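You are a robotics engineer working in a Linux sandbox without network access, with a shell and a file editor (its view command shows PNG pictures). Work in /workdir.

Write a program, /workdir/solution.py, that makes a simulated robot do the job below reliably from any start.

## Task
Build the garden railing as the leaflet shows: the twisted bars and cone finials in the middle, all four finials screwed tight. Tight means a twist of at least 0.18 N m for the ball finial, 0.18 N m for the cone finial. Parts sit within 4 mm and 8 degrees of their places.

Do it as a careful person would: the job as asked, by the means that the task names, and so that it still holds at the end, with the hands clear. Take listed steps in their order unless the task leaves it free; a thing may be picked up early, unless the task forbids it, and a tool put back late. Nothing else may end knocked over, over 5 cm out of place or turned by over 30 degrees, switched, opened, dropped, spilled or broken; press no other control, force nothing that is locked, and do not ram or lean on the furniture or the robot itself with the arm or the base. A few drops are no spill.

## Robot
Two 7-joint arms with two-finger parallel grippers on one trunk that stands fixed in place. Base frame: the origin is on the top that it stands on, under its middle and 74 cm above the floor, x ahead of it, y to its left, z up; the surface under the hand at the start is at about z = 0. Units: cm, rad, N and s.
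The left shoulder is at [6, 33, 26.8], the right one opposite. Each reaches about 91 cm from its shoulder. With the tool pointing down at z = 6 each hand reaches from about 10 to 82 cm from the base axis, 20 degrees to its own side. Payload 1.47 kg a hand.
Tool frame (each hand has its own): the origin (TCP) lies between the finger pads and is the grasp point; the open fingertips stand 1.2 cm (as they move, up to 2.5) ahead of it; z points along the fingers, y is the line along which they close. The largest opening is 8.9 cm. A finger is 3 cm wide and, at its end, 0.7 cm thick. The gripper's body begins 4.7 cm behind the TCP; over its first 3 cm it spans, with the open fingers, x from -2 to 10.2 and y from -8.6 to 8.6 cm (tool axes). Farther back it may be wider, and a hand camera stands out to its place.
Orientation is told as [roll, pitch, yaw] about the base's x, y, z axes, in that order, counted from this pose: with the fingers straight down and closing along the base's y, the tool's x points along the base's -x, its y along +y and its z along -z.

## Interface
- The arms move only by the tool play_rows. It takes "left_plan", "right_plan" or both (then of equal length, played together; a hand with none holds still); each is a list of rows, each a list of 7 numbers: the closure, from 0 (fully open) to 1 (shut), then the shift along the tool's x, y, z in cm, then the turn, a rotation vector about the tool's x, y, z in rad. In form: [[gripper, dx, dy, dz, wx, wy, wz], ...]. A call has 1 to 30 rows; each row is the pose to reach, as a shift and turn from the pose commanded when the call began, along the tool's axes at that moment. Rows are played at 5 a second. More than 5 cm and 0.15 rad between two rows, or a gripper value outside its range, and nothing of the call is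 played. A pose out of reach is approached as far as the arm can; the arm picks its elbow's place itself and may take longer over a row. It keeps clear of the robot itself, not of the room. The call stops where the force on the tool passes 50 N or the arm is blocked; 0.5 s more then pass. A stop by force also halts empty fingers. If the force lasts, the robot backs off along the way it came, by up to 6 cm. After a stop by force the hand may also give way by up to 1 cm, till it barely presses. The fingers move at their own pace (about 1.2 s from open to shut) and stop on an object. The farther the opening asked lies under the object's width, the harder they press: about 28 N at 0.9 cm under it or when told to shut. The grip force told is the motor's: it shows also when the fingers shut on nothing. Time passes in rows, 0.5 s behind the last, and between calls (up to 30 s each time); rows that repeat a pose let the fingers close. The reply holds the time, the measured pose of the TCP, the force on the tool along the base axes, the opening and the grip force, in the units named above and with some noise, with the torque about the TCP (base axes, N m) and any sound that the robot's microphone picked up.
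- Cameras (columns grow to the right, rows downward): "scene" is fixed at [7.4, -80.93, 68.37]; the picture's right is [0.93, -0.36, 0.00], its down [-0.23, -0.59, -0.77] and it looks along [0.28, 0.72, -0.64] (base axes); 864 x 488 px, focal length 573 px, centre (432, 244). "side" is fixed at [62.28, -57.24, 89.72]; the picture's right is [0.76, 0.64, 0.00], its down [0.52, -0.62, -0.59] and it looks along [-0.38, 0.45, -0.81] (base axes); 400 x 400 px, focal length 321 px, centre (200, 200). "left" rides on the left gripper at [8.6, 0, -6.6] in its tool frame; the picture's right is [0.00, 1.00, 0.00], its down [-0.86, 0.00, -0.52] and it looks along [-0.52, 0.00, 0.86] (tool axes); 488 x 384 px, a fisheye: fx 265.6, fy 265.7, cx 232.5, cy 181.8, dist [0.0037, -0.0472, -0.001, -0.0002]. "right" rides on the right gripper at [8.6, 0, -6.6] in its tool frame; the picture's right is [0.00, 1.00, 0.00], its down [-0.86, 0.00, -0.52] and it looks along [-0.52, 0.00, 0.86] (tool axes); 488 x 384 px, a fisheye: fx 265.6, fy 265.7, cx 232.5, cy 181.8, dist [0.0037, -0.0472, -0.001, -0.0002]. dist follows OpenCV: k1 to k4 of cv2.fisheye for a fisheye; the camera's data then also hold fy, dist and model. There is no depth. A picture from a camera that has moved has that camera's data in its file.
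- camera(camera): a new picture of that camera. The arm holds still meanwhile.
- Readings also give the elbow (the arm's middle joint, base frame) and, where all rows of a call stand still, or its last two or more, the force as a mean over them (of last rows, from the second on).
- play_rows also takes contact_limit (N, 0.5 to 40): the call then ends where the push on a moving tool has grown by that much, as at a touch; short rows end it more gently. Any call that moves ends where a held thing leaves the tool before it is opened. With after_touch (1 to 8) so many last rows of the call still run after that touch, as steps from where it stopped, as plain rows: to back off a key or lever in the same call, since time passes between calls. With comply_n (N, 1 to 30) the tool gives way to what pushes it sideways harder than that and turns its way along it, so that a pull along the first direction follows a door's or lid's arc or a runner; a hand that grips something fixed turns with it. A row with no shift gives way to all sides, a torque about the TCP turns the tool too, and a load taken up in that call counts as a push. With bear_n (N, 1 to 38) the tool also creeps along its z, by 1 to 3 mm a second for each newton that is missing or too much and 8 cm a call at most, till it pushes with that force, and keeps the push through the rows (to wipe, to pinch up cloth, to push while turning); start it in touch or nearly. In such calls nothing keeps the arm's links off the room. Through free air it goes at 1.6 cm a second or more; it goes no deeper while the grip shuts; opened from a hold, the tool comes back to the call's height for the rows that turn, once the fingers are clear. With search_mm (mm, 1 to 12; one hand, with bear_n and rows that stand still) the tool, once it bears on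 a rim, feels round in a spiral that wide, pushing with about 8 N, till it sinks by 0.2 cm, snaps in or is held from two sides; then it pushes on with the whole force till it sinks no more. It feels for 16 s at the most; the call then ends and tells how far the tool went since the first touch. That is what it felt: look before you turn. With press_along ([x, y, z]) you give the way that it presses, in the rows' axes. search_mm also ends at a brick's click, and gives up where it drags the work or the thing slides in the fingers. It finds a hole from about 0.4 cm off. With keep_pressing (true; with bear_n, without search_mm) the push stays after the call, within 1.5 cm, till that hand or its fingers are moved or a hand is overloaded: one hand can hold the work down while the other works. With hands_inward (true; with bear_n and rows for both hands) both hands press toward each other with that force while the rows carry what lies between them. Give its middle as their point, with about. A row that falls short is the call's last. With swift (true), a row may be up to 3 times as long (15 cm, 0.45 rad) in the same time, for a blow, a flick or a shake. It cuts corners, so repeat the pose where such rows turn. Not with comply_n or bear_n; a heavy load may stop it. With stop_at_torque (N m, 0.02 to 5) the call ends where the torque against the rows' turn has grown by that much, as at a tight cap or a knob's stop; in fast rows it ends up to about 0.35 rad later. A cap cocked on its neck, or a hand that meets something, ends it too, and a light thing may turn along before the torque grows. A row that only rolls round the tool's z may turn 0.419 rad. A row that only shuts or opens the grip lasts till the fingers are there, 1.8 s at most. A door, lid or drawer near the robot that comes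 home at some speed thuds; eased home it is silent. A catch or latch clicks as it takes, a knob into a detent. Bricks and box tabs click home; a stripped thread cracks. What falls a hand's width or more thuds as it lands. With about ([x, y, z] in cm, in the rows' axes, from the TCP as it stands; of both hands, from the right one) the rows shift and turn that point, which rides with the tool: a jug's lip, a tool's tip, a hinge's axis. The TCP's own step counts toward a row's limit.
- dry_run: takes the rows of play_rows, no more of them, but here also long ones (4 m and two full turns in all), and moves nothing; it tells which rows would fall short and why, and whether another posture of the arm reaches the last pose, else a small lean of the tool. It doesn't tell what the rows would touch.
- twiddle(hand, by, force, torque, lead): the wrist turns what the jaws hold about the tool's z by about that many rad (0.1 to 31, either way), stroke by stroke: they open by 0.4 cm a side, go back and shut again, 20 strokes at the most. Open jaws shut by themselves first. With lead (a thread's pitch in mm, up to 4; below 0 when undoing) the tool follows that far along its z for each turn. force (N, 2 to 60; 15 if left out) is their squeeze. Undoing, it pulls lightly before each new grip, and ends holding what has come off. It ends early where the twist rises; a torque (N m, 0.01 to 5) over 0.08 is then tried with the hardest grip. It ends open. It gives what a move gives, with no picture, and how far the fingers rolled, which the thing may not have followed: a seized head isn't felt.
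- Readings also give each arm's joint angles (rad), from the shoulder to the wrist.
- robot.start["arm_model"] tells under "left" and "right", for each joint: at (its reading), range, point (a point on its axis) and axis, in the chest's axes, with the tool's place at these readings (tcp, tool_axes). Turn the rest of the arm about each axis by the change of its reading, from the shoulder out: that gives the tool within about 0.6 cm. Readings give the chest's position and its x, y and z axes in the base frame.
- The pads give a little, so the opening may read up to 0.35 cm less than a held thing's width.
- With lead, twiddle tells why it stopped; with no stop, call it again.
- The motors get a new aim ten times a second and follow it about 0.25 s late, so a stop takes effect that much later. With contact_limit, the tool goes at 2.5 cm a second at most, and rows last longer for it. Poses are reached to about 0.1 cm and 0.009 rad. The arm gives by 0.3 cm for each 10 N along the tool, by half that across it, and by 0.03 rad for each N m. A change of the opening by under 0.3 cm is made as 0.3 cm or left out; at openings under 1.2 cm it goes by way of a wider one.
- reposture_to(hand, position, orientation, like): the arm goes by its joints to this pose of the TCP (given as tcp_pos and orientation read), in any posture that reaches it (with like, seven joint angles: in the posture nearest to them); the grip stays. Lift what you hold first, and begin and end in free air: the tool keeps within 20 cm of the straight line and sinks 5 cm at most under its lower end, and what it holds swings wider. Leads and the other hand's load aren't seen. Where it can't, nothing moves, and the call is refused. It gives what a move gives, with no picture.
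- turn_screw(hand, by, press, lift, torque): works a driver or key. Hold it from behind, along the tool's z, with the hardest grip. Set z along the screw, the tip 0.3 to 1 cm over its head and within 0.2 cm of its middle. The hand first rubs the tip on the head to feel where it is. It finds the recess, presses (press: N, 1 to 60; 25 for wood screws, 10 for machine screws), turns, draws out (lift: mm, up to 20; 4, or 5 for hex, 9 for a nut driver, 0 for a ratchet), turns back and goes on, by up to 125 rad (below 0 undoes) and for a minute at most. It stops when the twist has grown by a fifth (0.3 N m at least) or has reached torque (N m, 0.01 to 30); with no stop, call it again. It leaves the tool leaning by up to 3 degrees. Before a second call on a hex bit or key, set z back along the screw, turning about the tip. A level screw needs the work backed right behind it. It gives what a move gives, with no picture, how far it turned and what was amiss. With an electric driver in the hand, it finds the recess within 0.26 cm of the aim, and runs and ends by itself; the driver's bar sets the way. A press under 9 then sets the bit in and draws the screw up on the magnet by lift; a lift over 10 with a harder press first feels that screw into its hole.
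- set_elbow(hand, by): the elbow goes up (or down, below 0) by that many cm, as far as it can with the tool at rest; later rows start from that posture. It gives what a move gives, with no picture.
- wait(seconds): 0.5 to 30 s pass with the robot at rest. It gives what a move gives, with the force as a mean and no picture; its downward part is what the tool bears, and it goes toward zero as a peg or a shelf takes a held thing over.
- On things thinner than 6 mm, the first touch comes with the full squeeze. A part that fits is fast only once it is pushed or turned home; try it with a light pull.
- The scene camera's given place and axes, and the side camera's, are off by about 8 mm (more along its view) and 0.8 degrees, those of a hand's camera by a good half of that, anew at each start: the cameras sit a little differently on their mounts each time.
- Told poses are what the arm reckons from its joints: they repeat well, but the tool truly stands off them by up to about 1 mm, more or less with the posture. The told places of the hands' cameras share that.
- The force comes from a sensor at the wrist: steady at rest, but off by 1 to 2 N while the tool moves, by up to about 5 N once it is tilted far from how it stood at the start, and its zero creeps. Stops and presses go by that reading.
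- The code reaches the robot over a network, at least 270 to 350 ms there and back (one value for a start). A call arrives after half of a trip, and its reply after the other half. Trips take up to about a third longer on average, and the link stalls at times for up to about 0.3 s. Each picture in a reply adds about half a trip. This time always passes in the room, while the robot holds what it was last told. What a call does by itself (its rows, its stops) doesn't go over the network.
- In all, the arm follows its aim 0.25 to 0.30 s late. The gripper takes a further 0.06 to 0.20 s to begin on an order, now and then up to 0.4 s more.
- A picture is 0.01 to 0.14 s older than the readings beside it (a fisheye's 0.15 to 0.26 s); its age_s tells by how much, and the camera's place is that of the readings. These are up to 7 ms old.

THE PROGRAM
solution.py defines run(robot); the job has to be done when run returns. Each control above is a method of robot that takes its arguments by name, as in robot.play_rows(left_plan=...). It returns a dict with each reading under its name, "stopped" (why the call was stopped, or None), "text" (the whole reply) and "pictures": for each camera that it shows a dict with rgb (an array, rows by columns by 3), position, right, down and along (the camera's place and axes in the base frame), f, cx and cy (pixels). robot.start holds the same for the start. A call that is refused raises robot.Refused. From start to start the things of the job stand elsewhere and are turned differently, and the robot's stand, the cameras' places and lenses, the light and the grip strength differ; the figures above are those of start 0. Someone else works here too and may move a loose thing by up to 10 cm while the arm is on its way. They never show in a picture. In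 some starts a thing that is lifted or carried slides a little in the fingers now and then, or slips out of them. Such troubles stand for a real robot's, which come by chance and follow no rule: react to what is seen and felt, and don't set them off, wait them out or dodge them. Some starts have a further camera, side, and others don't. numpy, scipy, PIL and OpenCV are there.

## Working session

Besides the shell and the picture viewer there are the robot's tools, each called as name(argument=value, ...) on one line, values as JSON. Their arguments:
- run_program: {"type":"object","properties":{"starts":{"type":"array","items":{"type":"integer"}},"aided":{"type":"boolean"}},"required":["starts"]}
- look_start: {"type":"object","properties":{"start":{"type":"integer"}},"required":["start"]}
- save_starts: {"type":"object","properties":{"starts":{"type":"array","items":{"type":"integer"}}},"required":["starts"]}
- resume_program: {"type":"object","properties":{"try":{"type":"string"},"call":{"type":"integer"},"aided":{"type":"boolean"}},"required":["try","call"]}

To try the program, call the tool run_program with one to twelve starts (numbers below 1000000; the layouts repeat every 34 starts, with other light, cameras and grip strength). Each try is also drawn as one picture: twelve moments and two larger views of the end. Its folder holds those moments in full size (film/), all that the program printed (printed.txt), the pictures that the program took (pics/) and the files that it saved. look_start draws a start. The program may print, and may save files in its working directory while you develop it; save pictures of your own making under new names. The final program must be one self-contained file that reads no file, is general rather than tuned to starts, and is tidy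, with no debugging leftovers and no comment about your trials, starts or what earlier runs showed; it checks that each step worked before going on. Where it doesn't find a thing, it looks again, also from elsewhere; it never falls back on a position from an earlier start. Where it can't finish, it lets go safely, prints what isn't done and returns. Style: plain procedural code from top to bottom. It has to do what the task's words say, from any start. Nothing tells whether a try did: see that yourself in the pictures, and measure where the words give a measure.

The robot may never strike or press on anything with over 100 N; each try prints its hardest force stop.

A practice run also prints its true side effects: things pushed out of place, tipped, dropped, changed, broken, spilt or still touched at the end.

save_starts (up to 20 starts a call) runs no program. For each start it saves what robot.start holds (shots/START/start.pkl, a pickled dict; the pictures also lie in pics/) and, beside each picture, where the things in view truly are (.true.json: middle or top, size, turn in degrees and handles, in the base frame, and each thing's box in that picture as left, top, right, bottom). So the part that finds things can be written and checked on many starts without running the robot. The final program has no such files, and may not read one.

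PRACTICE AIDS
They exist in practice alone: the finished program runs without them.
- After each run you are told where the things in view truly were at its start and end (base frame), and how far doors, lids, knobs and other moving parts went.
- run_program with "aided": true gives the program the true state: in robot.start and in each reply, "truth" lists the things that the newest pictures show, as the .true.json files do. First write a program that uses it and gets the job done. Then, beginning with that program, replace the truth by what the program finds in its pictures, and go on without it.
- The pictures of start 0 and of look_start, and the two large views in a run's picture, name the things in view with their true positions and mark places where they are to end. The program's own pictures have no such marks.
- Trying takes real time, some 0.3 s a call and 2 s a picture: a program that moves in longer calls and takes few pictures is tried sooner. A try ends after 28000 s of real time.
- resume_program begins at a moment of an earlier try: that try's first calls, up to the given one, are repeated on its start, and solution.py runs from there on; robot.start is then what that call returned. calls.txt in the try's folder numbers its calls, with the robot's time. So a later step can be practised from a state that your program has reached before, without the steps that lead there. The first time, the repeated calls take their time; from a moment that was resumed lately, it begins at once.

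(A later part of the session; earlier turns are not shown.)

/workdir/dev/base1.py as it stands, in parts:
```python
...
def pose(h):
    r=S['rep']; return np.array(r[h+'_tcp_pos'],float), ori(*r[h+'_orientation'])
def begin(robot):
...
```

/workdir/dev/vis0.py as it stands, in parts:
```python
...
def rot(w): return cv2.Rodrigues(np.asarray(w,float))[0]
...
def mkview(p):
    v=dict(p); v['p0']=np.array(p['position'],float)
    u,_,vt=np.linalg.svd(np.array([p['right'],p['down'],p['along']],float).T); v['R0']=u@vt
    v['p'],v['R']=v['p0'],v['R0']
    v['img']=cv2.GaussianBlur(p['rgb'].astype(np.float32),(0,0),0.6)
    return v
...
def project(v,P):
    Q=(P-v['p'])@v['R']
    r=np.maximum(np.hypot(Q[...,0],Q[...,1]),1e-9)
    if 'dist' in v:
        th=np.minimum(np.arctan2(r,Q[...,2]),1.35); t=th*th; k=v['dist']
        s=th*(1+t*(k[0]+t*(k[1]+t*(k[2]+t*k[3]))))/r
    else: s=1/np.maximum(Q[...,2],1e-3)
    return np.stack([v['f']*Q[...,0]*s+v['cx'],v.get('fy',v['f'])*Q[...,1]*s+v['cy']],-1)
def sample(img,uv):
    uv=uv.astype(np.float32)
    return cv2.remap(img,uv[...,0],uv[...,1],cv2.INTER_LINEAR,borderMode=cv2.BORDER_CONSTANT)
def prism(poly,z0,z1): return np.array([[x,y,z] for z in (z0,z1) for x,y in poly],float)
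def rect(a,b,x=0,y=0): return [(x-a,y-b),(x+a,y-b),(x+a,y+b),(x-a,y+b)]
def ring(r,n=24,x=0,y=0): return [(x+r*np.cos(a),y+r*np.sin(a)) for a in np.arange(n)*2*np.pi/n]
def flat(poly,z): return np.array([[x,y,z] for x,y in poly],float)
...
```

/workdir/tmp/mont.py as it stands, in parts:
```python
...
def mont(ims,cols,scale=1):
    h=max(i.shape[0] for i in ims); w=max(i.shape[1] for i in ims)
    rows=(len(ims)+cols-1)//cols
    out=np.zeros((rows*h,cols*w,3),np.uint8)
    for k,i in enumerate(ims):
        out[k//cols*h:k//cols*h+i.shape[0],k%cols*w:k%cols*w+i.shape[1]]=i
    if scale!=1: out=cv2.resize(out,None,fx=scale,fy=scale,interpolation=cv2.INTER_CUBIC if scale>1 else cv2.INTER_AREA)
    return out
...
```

View /workdir/tmp/a.png

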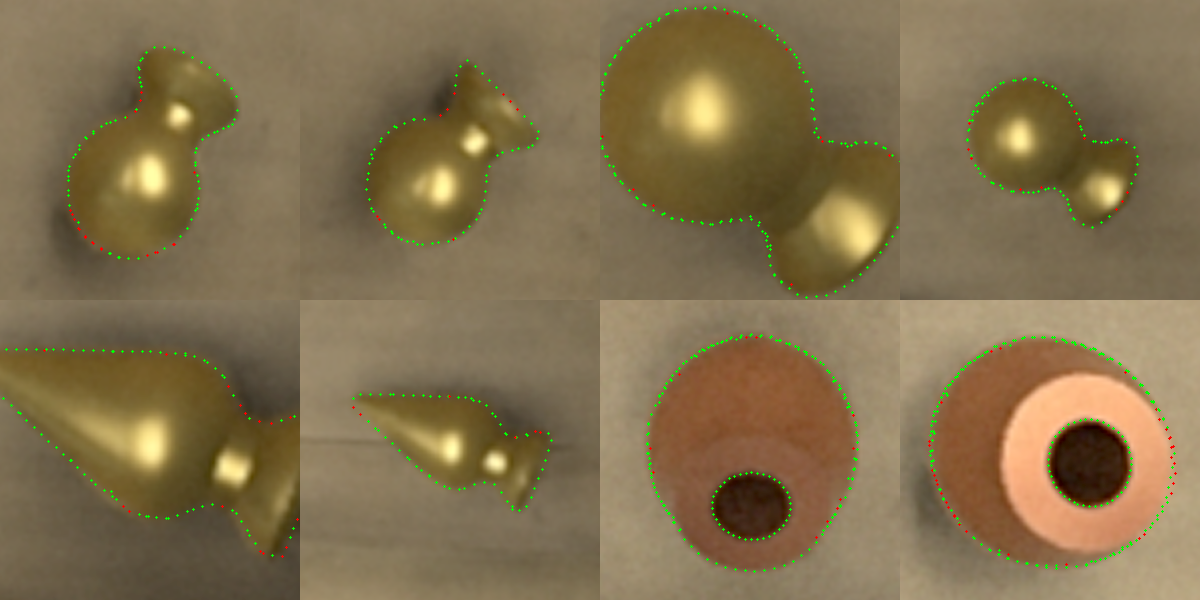

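View /workdir/tmp/b.png

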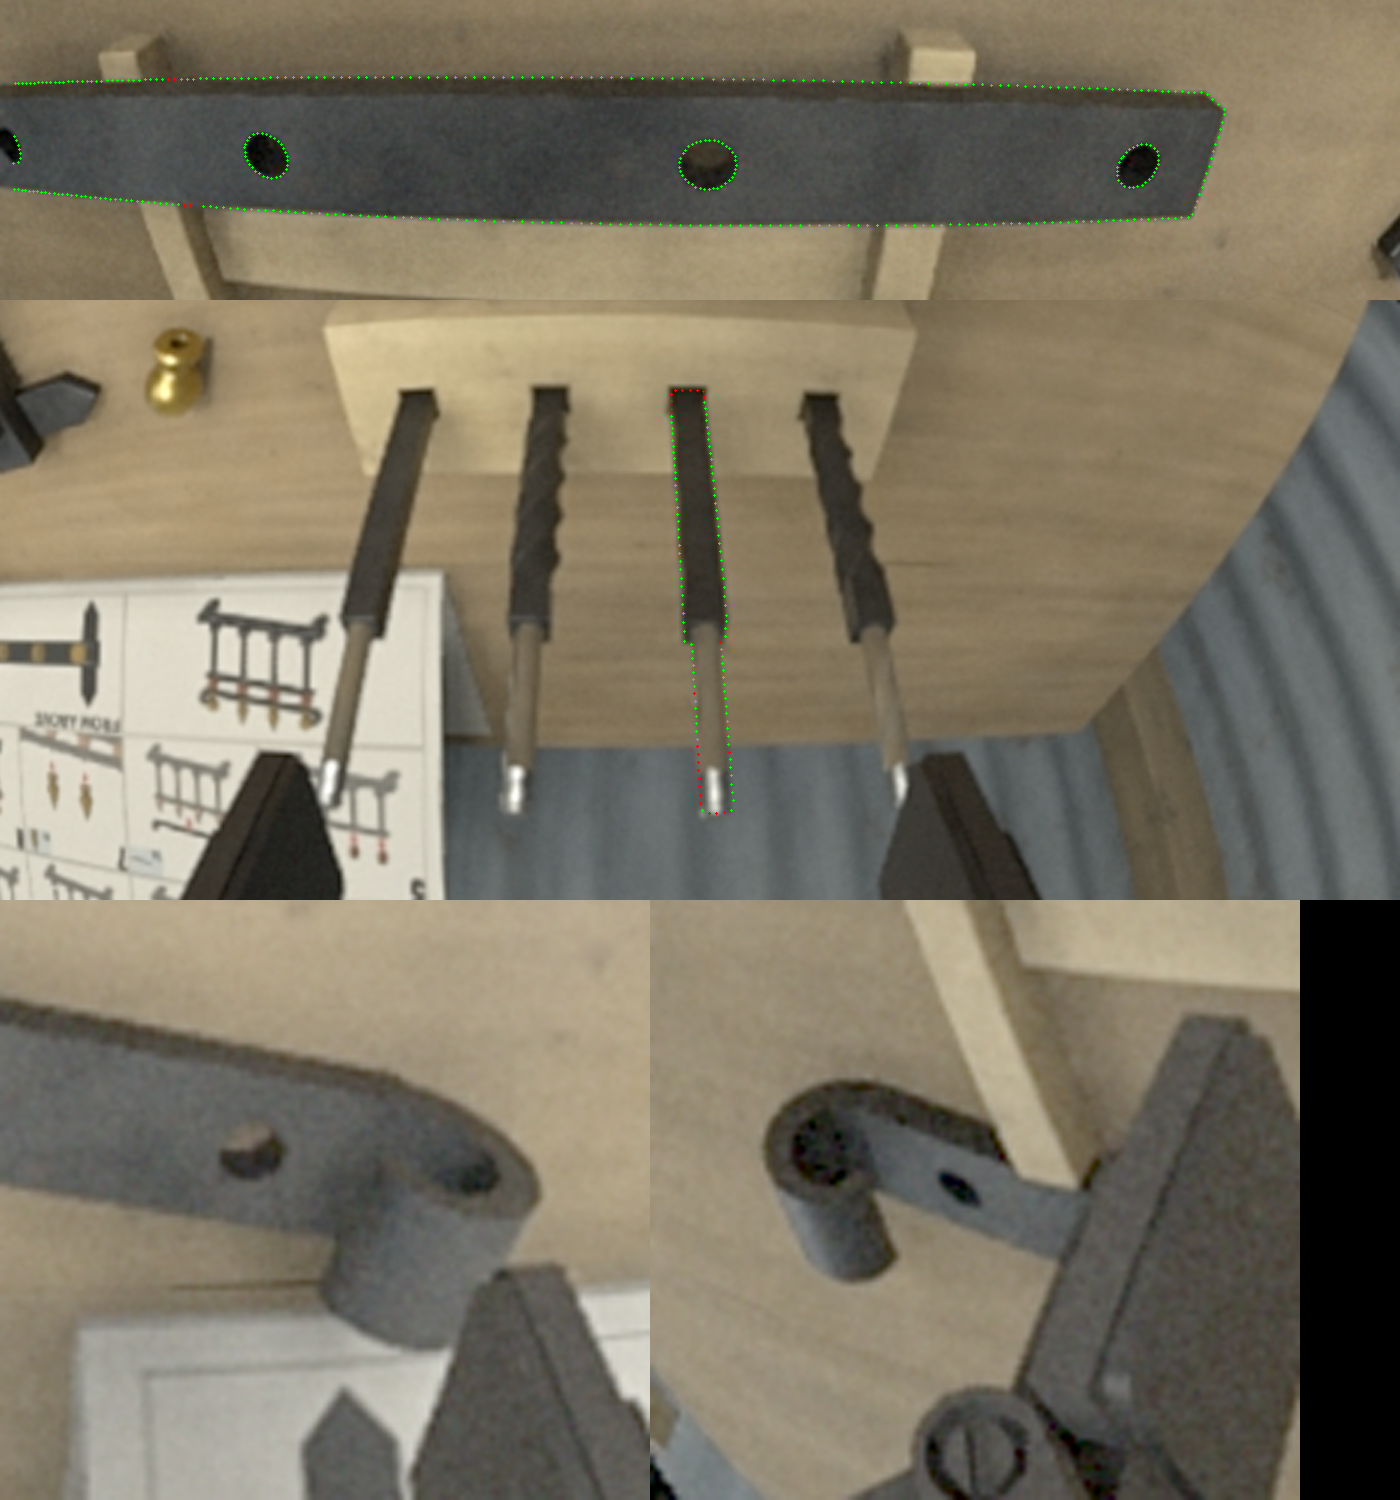

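```bash
cd /workdir
cat > tmp/kin.py <<'E'
import sys,pickle,json,glob; sys.path[:0]=['/workdir/dev','/workdir/tmp']
from vis0 import *; from mont import mont
np.set_printoptions(precision=3,suppress=True,linewidth=160)
def frames(am,q,chest):
    R=np.eye(3); t=np.array(chest,float); out=[]
    for a,p,q0,qq in zip(am['axis'],am['point'],am['at'],q):
        a=np.array(a); a=a/np.linalg.norm(a); p=np.array(p); D=rot(a*(qq-q0))
        out.append((R@p+t,R@a)); t=t+R@(p-D@p); R=R@D
    return out,R@am['tcp']+t,R@np.array(am['tool_axes']).T
def tipz(gap): return 5.5*np.sqrt(1-(gap/11-.16)**2)-3
def boxp(x0,x1,y0,y1,z0,z1): return prism([(x0,y0),(x1,y0),(x1,y1),(x0,y1)],z0,z1)
def grip(gap):
    t=tipz(gap); g=gap/2; S=[]
    for s in (1,-1):
        S+=[boxp(-1.5,1.5,g,g+.7,t-1.5,t)*[1,s,1],boxp(-1.5,1.5,g,g+1.4,t-4.5,t-1.5)*[1,s,1],
            np.vstack([flat(rect(1.5,1.0,0,g+1.4),t-4.3),flat(rect(1.5,2.2,0,g+2.0),t-7.3)])*[1,s,1]]
    S+=[np.vstack([flat(rect(2,3.8),-4.7),flat(rect(2.2,5),-8),flat(rect(3.7,4.5),-13)]),prism(ring(4,12),-20,-13),
        boxp(-6.5,-3,-2.5,2.5,-13.5,-8.5),boxp(7,10.2,-1.3,1.3,-9,-5.5),np.vstack([flat(rect(.5,.5,8.6),-8),flat(rect(.5,.5,3.5),-13.5)])]
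    return S
if __name__=='__main__':
  ims=[]
  for s,h,w in ((6,'right',560),(17,'left',420),(2,'left',400),(25,'left',420),(0,'left',420),(27,'right',420)):
    d=pickle.load(open(f'/workdir/shots/{s}/start.pkl','rb'))
    v=mkview(d['pictures']['scene']); k=3
    im=cv2.resize((255*(v['rgb'][:,:,::-1]/255.)**.7).astype(np.uint8),None,fx=k,fy=k,interpolation=cv2.INTER_CUBIC)
    F,p,R=frames(d['arm_model'][h],d[h+'_joint angles'],d['chest position'])
    for S in grip(8.88):
        cv2.polylines(im,[cv2.convexHull((project(v,S@R.T+p)*k).astype(np.int32))],1,(0,255,0))
    for a,b in F: cv2.circle(im,tuple((project(v,a)*k).astype(int)),4,(0,0,255),-1)
    c=(project(v,p-R[:,2]*9)*k).astype(int); a=np.clip(c-[300,350],0,[864*k-600,488*k-700]); ims.append(im[a[1]:a[1]+700,a[0]:a[0]+600])
  cv2.imwrite('/workdir/tmp/a.png',mont(ims,3))
E
python3 tmp/kin.py
cat > tmp/ikemu.py <<'E'
from kin import *
from scipy.optimize import minimize
L=[]
for f in ('cal0','cal2','cal6','close0'):
    D=pickle.load(open(f'/workdir/data/{f}.pkl','rb')); st=D['start']
    for a,b in zip(D['log'][1:],D['log'][2:]):
        for h in('left','right'):
            if np.abs(np.array(a[h+'_joint angles'])-b[h+'_joint angles']).max()>.1 and not b['stopped']: L.append((st['arm_model'][h],st['chest position'],a[h+'_joint angles'],b[h+'_joint angles'],a['cmd'][h],b['cmd'][h],b[h+'_tcp_pos'],h))
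R0=np.diag([-1.,1,-1])
def sim(am,ch,q,c0,c1,W):
    q=np.array(q); n=12
    for k in range(1,n+1):
        p=c0[0]+(c1[0]-c0[0])*k/n; Rt=Rot.from_euler('xyz',c0[1]+(c1[1]-c0[1])*k/n).as_matrix()@R0
        for it in range(2):
            F,t,R=frames(am,q,ch)
            J=np.array([np.r_[np.cross(a,t-o)/30,a] for o,a in F]).T
            e=np.r_[(p-t)/30,cv2.Rodrigues(Rt@R.T)[0].ravel()]
            q=q+W*(J.T@np.linalg.solve((J*W)@J.T+1e-5*np.eye(6),e))
    return q
for am,ch,qa,qb,c0,c1,p,h in L[::2]:
    q=sim(am,ch,qa,c0,c1,np.ones(7)); F,t,R=frames(am,qb,ch); F2,_,_=frames(am,q,ch)
    print(h[0],np.array(qa)[[0,1,2,6]],np.array(qb)[[0,1,2,6]],(q-qb)[[0,2,6]],'elb',np.linalg.norm(F[3][0]-F2[3][0]).round(1),'fk',np.linalg.norm(t-p).round(2))
E
cd tmp; python3 ikemu.py | head -40
```

```text
r [ 1.035 -0.51  -0.393 -2.429] [ 1.044 -0.447 -0.368 -2.45 ] [ 0.008 -0.007  0.002] elb 0.1 fk 0.07
r [ 1.044 -0.447 -0.368 -2.45 ] [ 0.415 -0.707 -0.675 -1.815] [ 0.008 -0.005  0.006] elb 0.2 fk 0.05
l [ 0.267  0.199 -0.822 -2.639] [ 0.73   0.276 -0.443 -2.688] [-0.008  0.008  0.003] elb 0.1 fk 0.07
l [ 0.724 -0.274 -0.03   0.559] [ 0.709 -0.265 -0.003  0.705] [ 0.003 -0.005 -0.003] elb 0.1 fk 0.08
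l [ 0.421 -0.595 -0.696  0.211] [ 0.274 -0.187  0.771  2.239] [-0.014  0.012 -0.003] elb 0.2 fk 0.08
l [ 0.867 -0.86   0.429  0.976] [ 1.48  -0.572 -0.548 -0.801] [-0.013  0.009 -0.006] elb 0.2 fk 0.03
l [ 2.728 -0.449 -1.815 -2.241] [ 1.88  -0.607 -0.496 -1.644] [ 0.012 -0.009  0.002] elb 0.2 fk 0.02
r [ 0.414 -0.707 -0.675 -1.815] [ 0.548  0.321 -1.257 -2.751] [ 2.512  3.525 -7.868] elb 38.8 fk 0.04
r [ 1.054  0.38  -0.953 -2.805] [ 1.166 -0.3   -0.382  0.649] [ 0.052 -0.04   0.015] elb 0.4 fk 0.02
r [ 1.143 -0.286 -0.354  0.792] [ 0.82  -0.829 -0.81   0.442] [-0.02   0.007 -0.005] elb 0.5 fk 0.03
r [ 0.77  -0.07   0.358  2.321] [ 1.124 -0.712  0.216  1.166] [-0.012  0.012 -0.006] elb 0.2 fk 0.08
r [ 1.789 -0.597 -0.764 -0.686] [ 2.819 -0.749 -1.653 -2.018] [-0.004 -0.008 -0.009] elb 0.5 fk 0.04
r [ 2.208 -0.649 -0.73  -1.536] [ 1.271 -1.279 -0.621 -1.211] [0.008 0.005 0.006] elb 0.2 fk 0.05
l [ 0.688 -0.173 -0.017 -2.47 ] [ 0.112 -0.586 -0.541 -1.977] [-0.006  0.    -0.003] elb 0.1 fk 0.04
l [ 0.112 -0.586 -0.541 -1.977] [ 0.26   0.192 -0.817 -2.637] [ 0.014 -0.013  0.002] elb 0.1 fk 0.05
l [ 0.653  0.267 -0.342 -2.672] [ 0.684 -0.271  0.002  0.548] [-0.009  0.007 -0.004] elb 0.1 fk 0.07
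l [ 0.668 -0.264  0.028  0.693] [ 0.394 -0.581 -0.688  0.192] [-0.033  0.021 -0.01 ] elb 0.6 fk 0.06
l [0.401 0.201 0.894 2.426] [ 0.757 -0.585  0.55   0.969] [-0.033  0.03  -0.019] elb 0.6 fk 0.05
l [ 1.248 -0.22  -0.274 -1.025] [ 1.094  0.473 -0.387 -2.58 ] [ 0.004 -0.002  0.   ] elb 0.1 fk 0.04
l [ 1.499 -0.267 -0.171 -1.925] [ 0.778 -0.929 -0.74  -1.574] [0.027 0.001 0.021] elb 0.8 fk 0.04
r [ 1.662 -0.559 -1.539 -2.108] [ 2.684 -0.609 -1.677 -2.201] [-0.003 -0.027 -0.018] elb 0.5 fk 0.03
r [ 1.325 -0.321 -0.501  0.695] [ 1.299 -0.312 -0.471  0.829] [ 0.008 -0.007  0.006] elb 0.1 fk 0.07
r [ 0.916 -0.904 -0.805  0.51 ] [ 0.805 -0.305  0.192  2.32 ] [-0.009  0.006 -0.007] elb 0.1 fk 0.03
r [ 1.246 -0.979  0.119  1.276] [ 1.801 -1.045 -0.771 -0.374] [-0.016  0.009 -0.005] elb 0.5 fk 0.04
r [ 2.47  -1.183 -1.222 -1.676] [ 2.306 -1.042 -0.702 -1.227] [-0.005 -0.     0.   ] elb 0.1 fk 0.07
r [-1.204 -0.422  0.632  2.442] [-1.21  -0.363  0.56   2.482] [-0.026  0.02  -0.007] elb 0.3 fk 0.04
r [-1.21  -0.361  0.562  2.484] [-0.719 -0.405  0.066 -0.426] [-0.002  0.    -0.001] elb 0.0 fk 0.02
l [ 0.01  -0.572 -0.433 -1.986] [ 0.164  0.178 -0.691 -2.613] [-0.002  0.002  0.001] elb 0.1 fk 0.04
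l [ 0.565  0.257 -0.223 -2.648] [ 0.553 -0.274  0.105  0.515] [ 0.006 -0.003  0.004] elb 0.0 fk 0.07
l [ 0.538 -0.271  0.133  0.665] [ 0.227 -0.532 -0.576  0.126] [-0.    -0.02  -0.008] elb 0.3 fk 0.05
l [0.714 0.593 0.873 2.498] [ 0.421 -0.333  0.892  0.977] [-0.039  0.036 -0.014] elb 0.6 fk 0.03
l [ 0.714  0.073  0.34  -1.035] [ 0.822  1.012  0.428 -2.208] [-0.691  0.254 -0.103] elb 35.3 fk 0.05
l [ 0.949  0.04   0.417 -1.922] [ 0.339 -0.876 -0.567 -1.728] [-0.047 -0.063 -0.156] elb 6.4 fk 0.05
r [-0.208  0.141 -0.246 -2.557] [ 0.251  0.262  0.188 -2.58 ] [ 0.011 -0.016 -0.003] elb 0.1 fk 0.08
r [ 0.113 -0.311  0.452  0.415] [ 0.058 -0.323  0.506  0.546] [ 0.037 -0.026  0.015] elb 0.4 fk 0.05
r [-0.239 -0.417 -0.295 -0.059] [-0.407 -0.922  0.836  1.721] [ 0.013 -0.005  0.011] elb 0.4 fk 0.05
r [ 0.524 -1.454  0.543  0.742] [ 0.958 -0.991 -0.391 -0.737] [ 0.015 -0.01   0.011] elb 0.4 fk 0.05
r [ 1.756 -0.731 -1.164 -2.051] [ 1.506 -0.983 -0.283 -1.487] [-0.006 -0.001 -0.012] elb 0.2 fk 0.05
r [ 1.035 -0.51  -0.393 -2.429] [ 1.044 -0.447 -0.368 -2.45 ] [ 0.008 -0.007  0.002] elb 0.1 fk 0.07
l [ 0.686 -0.23  -0.239 -2.693] [ 0.698  0.084 -0.162 -2.384] [ 0.016 -0.018  0.001] elb 0.1 fk 0.09
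```

View /workdir/tmp/a.png

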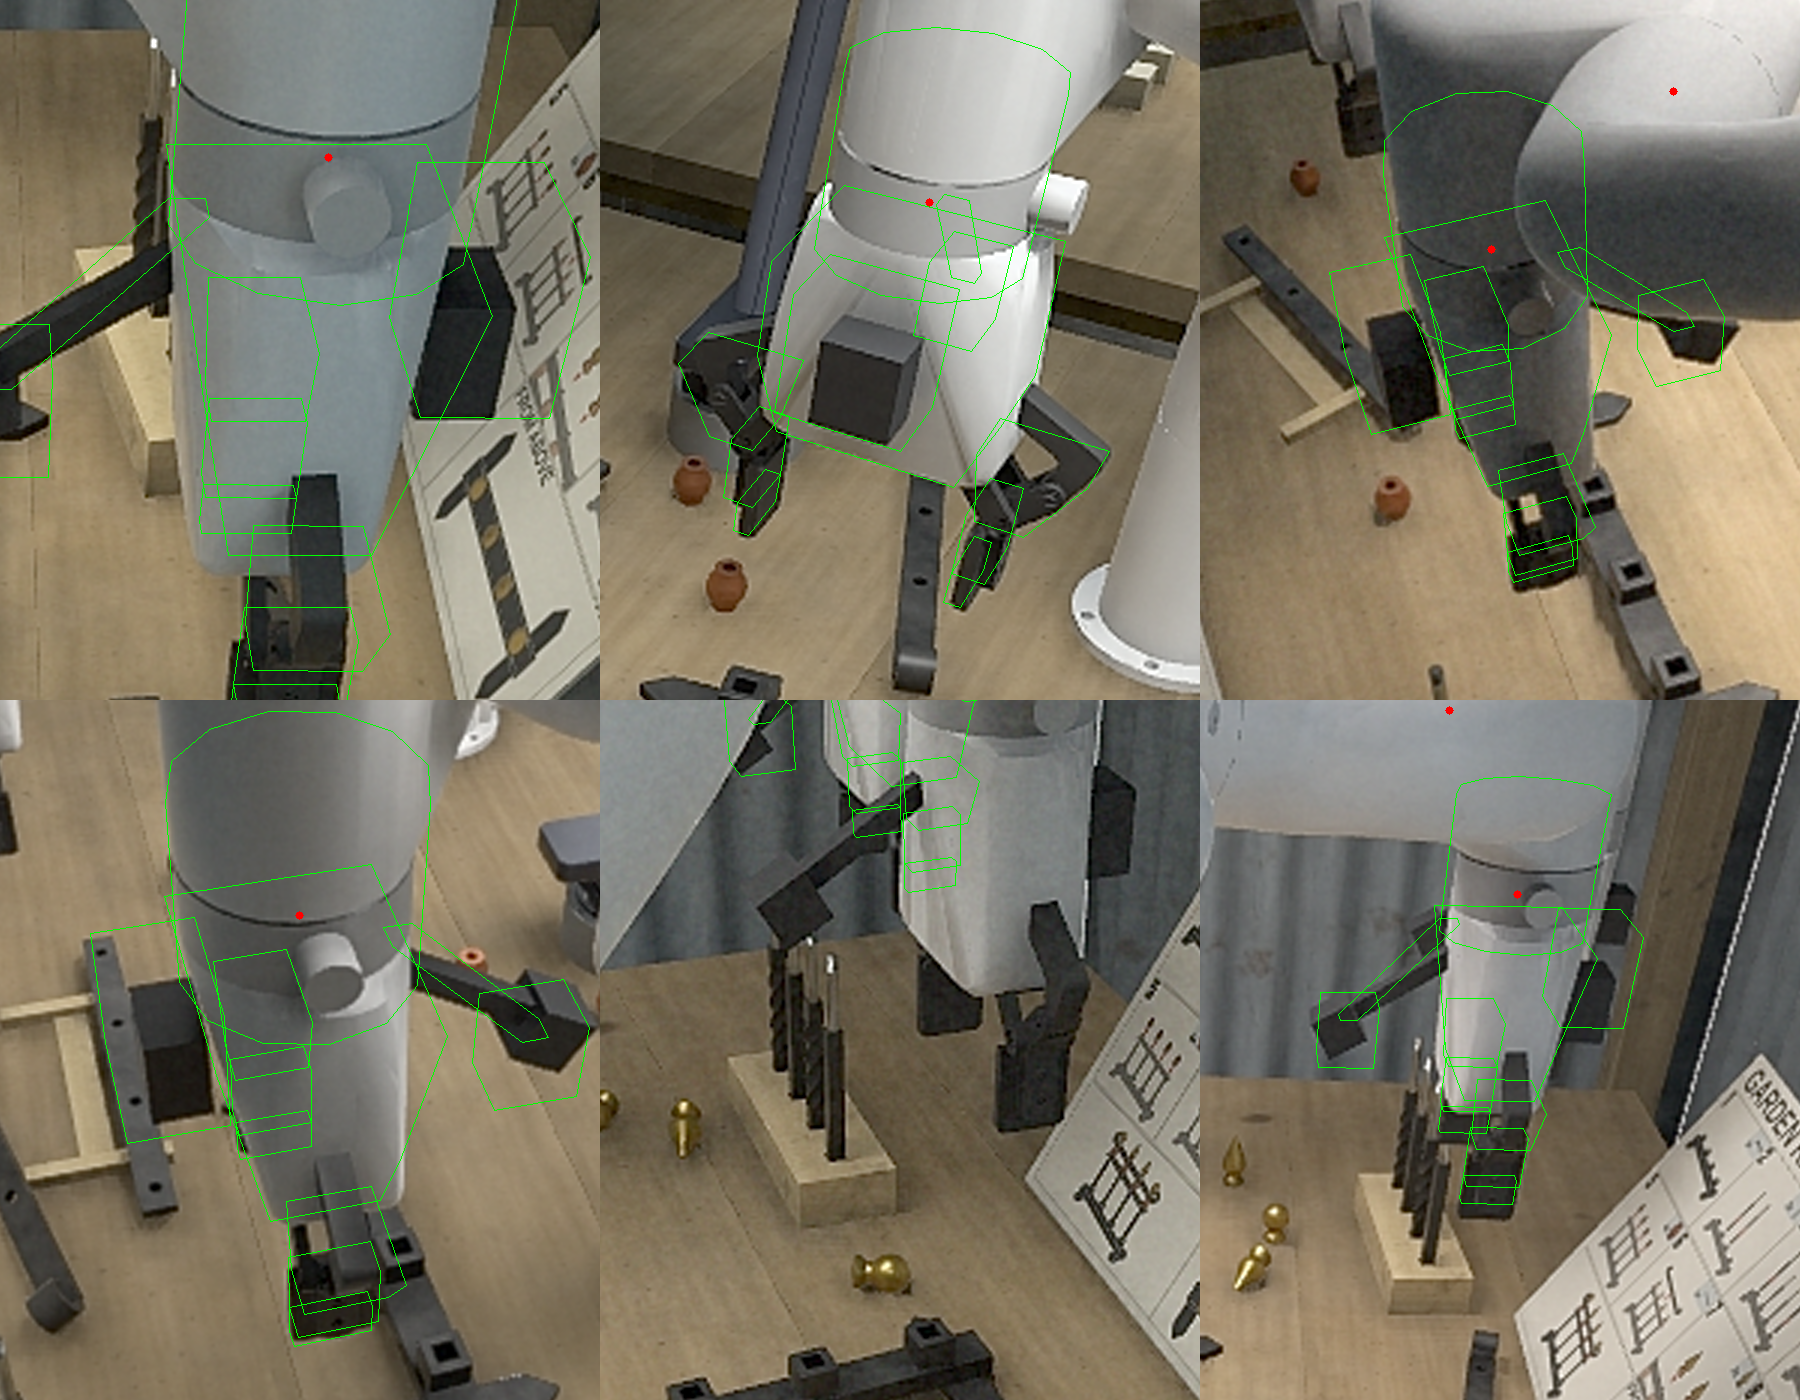

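```bash
cd /workdir
cat > tmp/t1.py <<'E'
from kin import *
R0=np.diag([-1.,1,-1])
for f in ('cal0','cal2','cal6'):
    D=pickle.load(open(f'/workdir/data/{f}.pkl','rb'))
    for h in('left','right'):
        A=[]
        for p in D['pics']:
            if p['hand']!=h: continue
            v=mkview(p); r=p['rep']; R=Rot.from_euler('xyz',r[h+'_orientation']).as_matrix()@R0
            A.append(np.r_[R.T@(v['p0']-r[h+'_tcp_pos']),(R.T@v['R0'])[:,2],(R.T@v['R0'])[:,0]])
        print(f,h,np.mean(A,0).round(4),np.std(A,0).round(4)[:6])
ims=[]
X,Y=np.meshgrid(np.arange(125,-35,-.4),np.arange(100,-110,-.4),indexing='ij')
for s in (0,1,3,5,11,17,24,25,26,30,32,33):
    d=pickle.load(open(f'/workdir/shots/{s}/start.pkl','rb'))
    v=mkview(d['pictures']['scene']); P=np.stack([X,Y,0*X],-1); im=sample(v['rgb'][:,:,::-1].copy(),project(v,P))
    v=mkview(d['pictures']['side']); im2=sample(v['rgb'][:,:,::-1].copy(),project(v,P)); m=im.sum(2)==0; im[m]=im2[m]
    im=(255*(im/255.)**.7).astype(np.uint8)
    im[(np.round(X/.4)%50==0)|(np.round(Y/.4)%50==0)]=(0,200,0); im[(abs(X)<.3)|(abs(Y)<.3)]=(0,0,255); cv2.putText(im,str(s),(5,25),0,1,(255,255,255),2)
    ims.append(im)
cv2.imwrite('/workdir/tmp/a.png',mont(ims,4,.9))
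for s in range(34):
    for f in glob.glob(f'/workdir/shots/{s}/pics/*.true.json'):
        for t in json.load(open(f))['things']:
            if 'leaf' in t['name'] and s<18: print(s,t)
E
cd tmp; python3 t1.py | cut -c1-200 | uniq
```

```text
cal0 left [ 8.65  -0.002 -6.687 -0.517  0.     0.856  0.002  1.     0.001] [0.037 0.057 0.041 0.001 0.001 0.001]
cal0 right [ 8.608  0.005 -6.56  -0.516  0.001  0.856  0.001  1.    -0.   ] [0.032 0.053 0.038 0.001 0.001 0.001]
cal2 left [ 8.659 -0.002 -6.673 -0.517 -0.     0.856  0.     1.     0.   ] [0.044 0.051 0.029 0.002 0.002 0.001]
cal2 right [ 8.555 -0.001 -6.456 -0.517 -0.001  0.856 -0.001  1.    -0.   ] [0.036 0.033 0.035 0.002 0.002 0.002]
cal6 left [ 8.65   0.005 -6.641 -0.517  0.001  0.856  0.002  1.     0.   ] [0.035 0.056 0.031 0.001 0.001 0.001]
cal6 right [ 8.621 -0.024 -6.582 -0.516  0.001  0.856  0.     1.    -0.001] [0.024 0.031 0.042 0.002 0.002 0.001]
3 {'name': 'railing leaflet', 'centre': [61.2, -16.5, 13.3], 'size': [42.0, 19.3, 26.5], 'yaw': -96.0, 'tilt': 0, 'foot_top_z': [0.0, 26.5], 'box': [156, 39, 296, 135]}
3 {'name': 'railing leaflet', 'centre': [61.2, -16.5, 13.3], 'size': [42.0, 19.3, 26.5], 'yaw': -96.0, 'tilt': 0, 'foot_top_z': [0.0, 26.5], 'box': [517, 145, 606, 329]}
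3 {'name': 'railing leaflet', 'centre': [61.2, -16.5, 13.3], 'size': [42.0, 19.3, 26.5], 'yaw': -96.0, 'tilt': 0, 'foot_top_z': [0.0, 26.5], 'box': [113, 107, 487, 379]}
3 {'name': 'railing leaflet', 'centre': [61.2, -16.5, 13.3], 'size': [42.0, 19.3, 26.5], 'yaw': -96.0, 'tilt': 0, 'foot_top_z': [0.0, 26.5], 'box': [-45, 133, 204, 385]}
17 {'name': 'railing leaflet', 'centre': [41.5, -36.6, 13.3], 'size': [42.0, 19.3, 26.5], 'yaw': -180.0, 'tilt': 0, 'foot_top_z': [0.0, 26.5], 'box': [232, 77, 365, 224]}
17 {'name': 'railing leaflet', 'centre': [41.5, -36.6, 13.3], 'size': [42.0, 19.3, 26.5], 'yaw': -180.0, 'tilt': 0, 'foot_top_z': [0.0, 26.5], 'box': [141, 19, 388, 270]}
17 {'name': 'railing leaflet', 'centre': [41.5, -36.6, 13.3], 'size': [42.0, 19.3, 26.5], 'yaw': -180.0, 'tilt': 0, 'foot_top_z': [0.0, 26.5], 'box': [-31, -94, 190, 359]}
17 {'name': 'railing leaflet', 'centre': [41.5, -36.6, 13.3], 'size': [42.0, 19.3, 26.5], 'yaw': -180.0, 'tilt': 0, 'foot_top_z': [0.0, 26.5], 'box': [-39, -19, 63, 282]}
```

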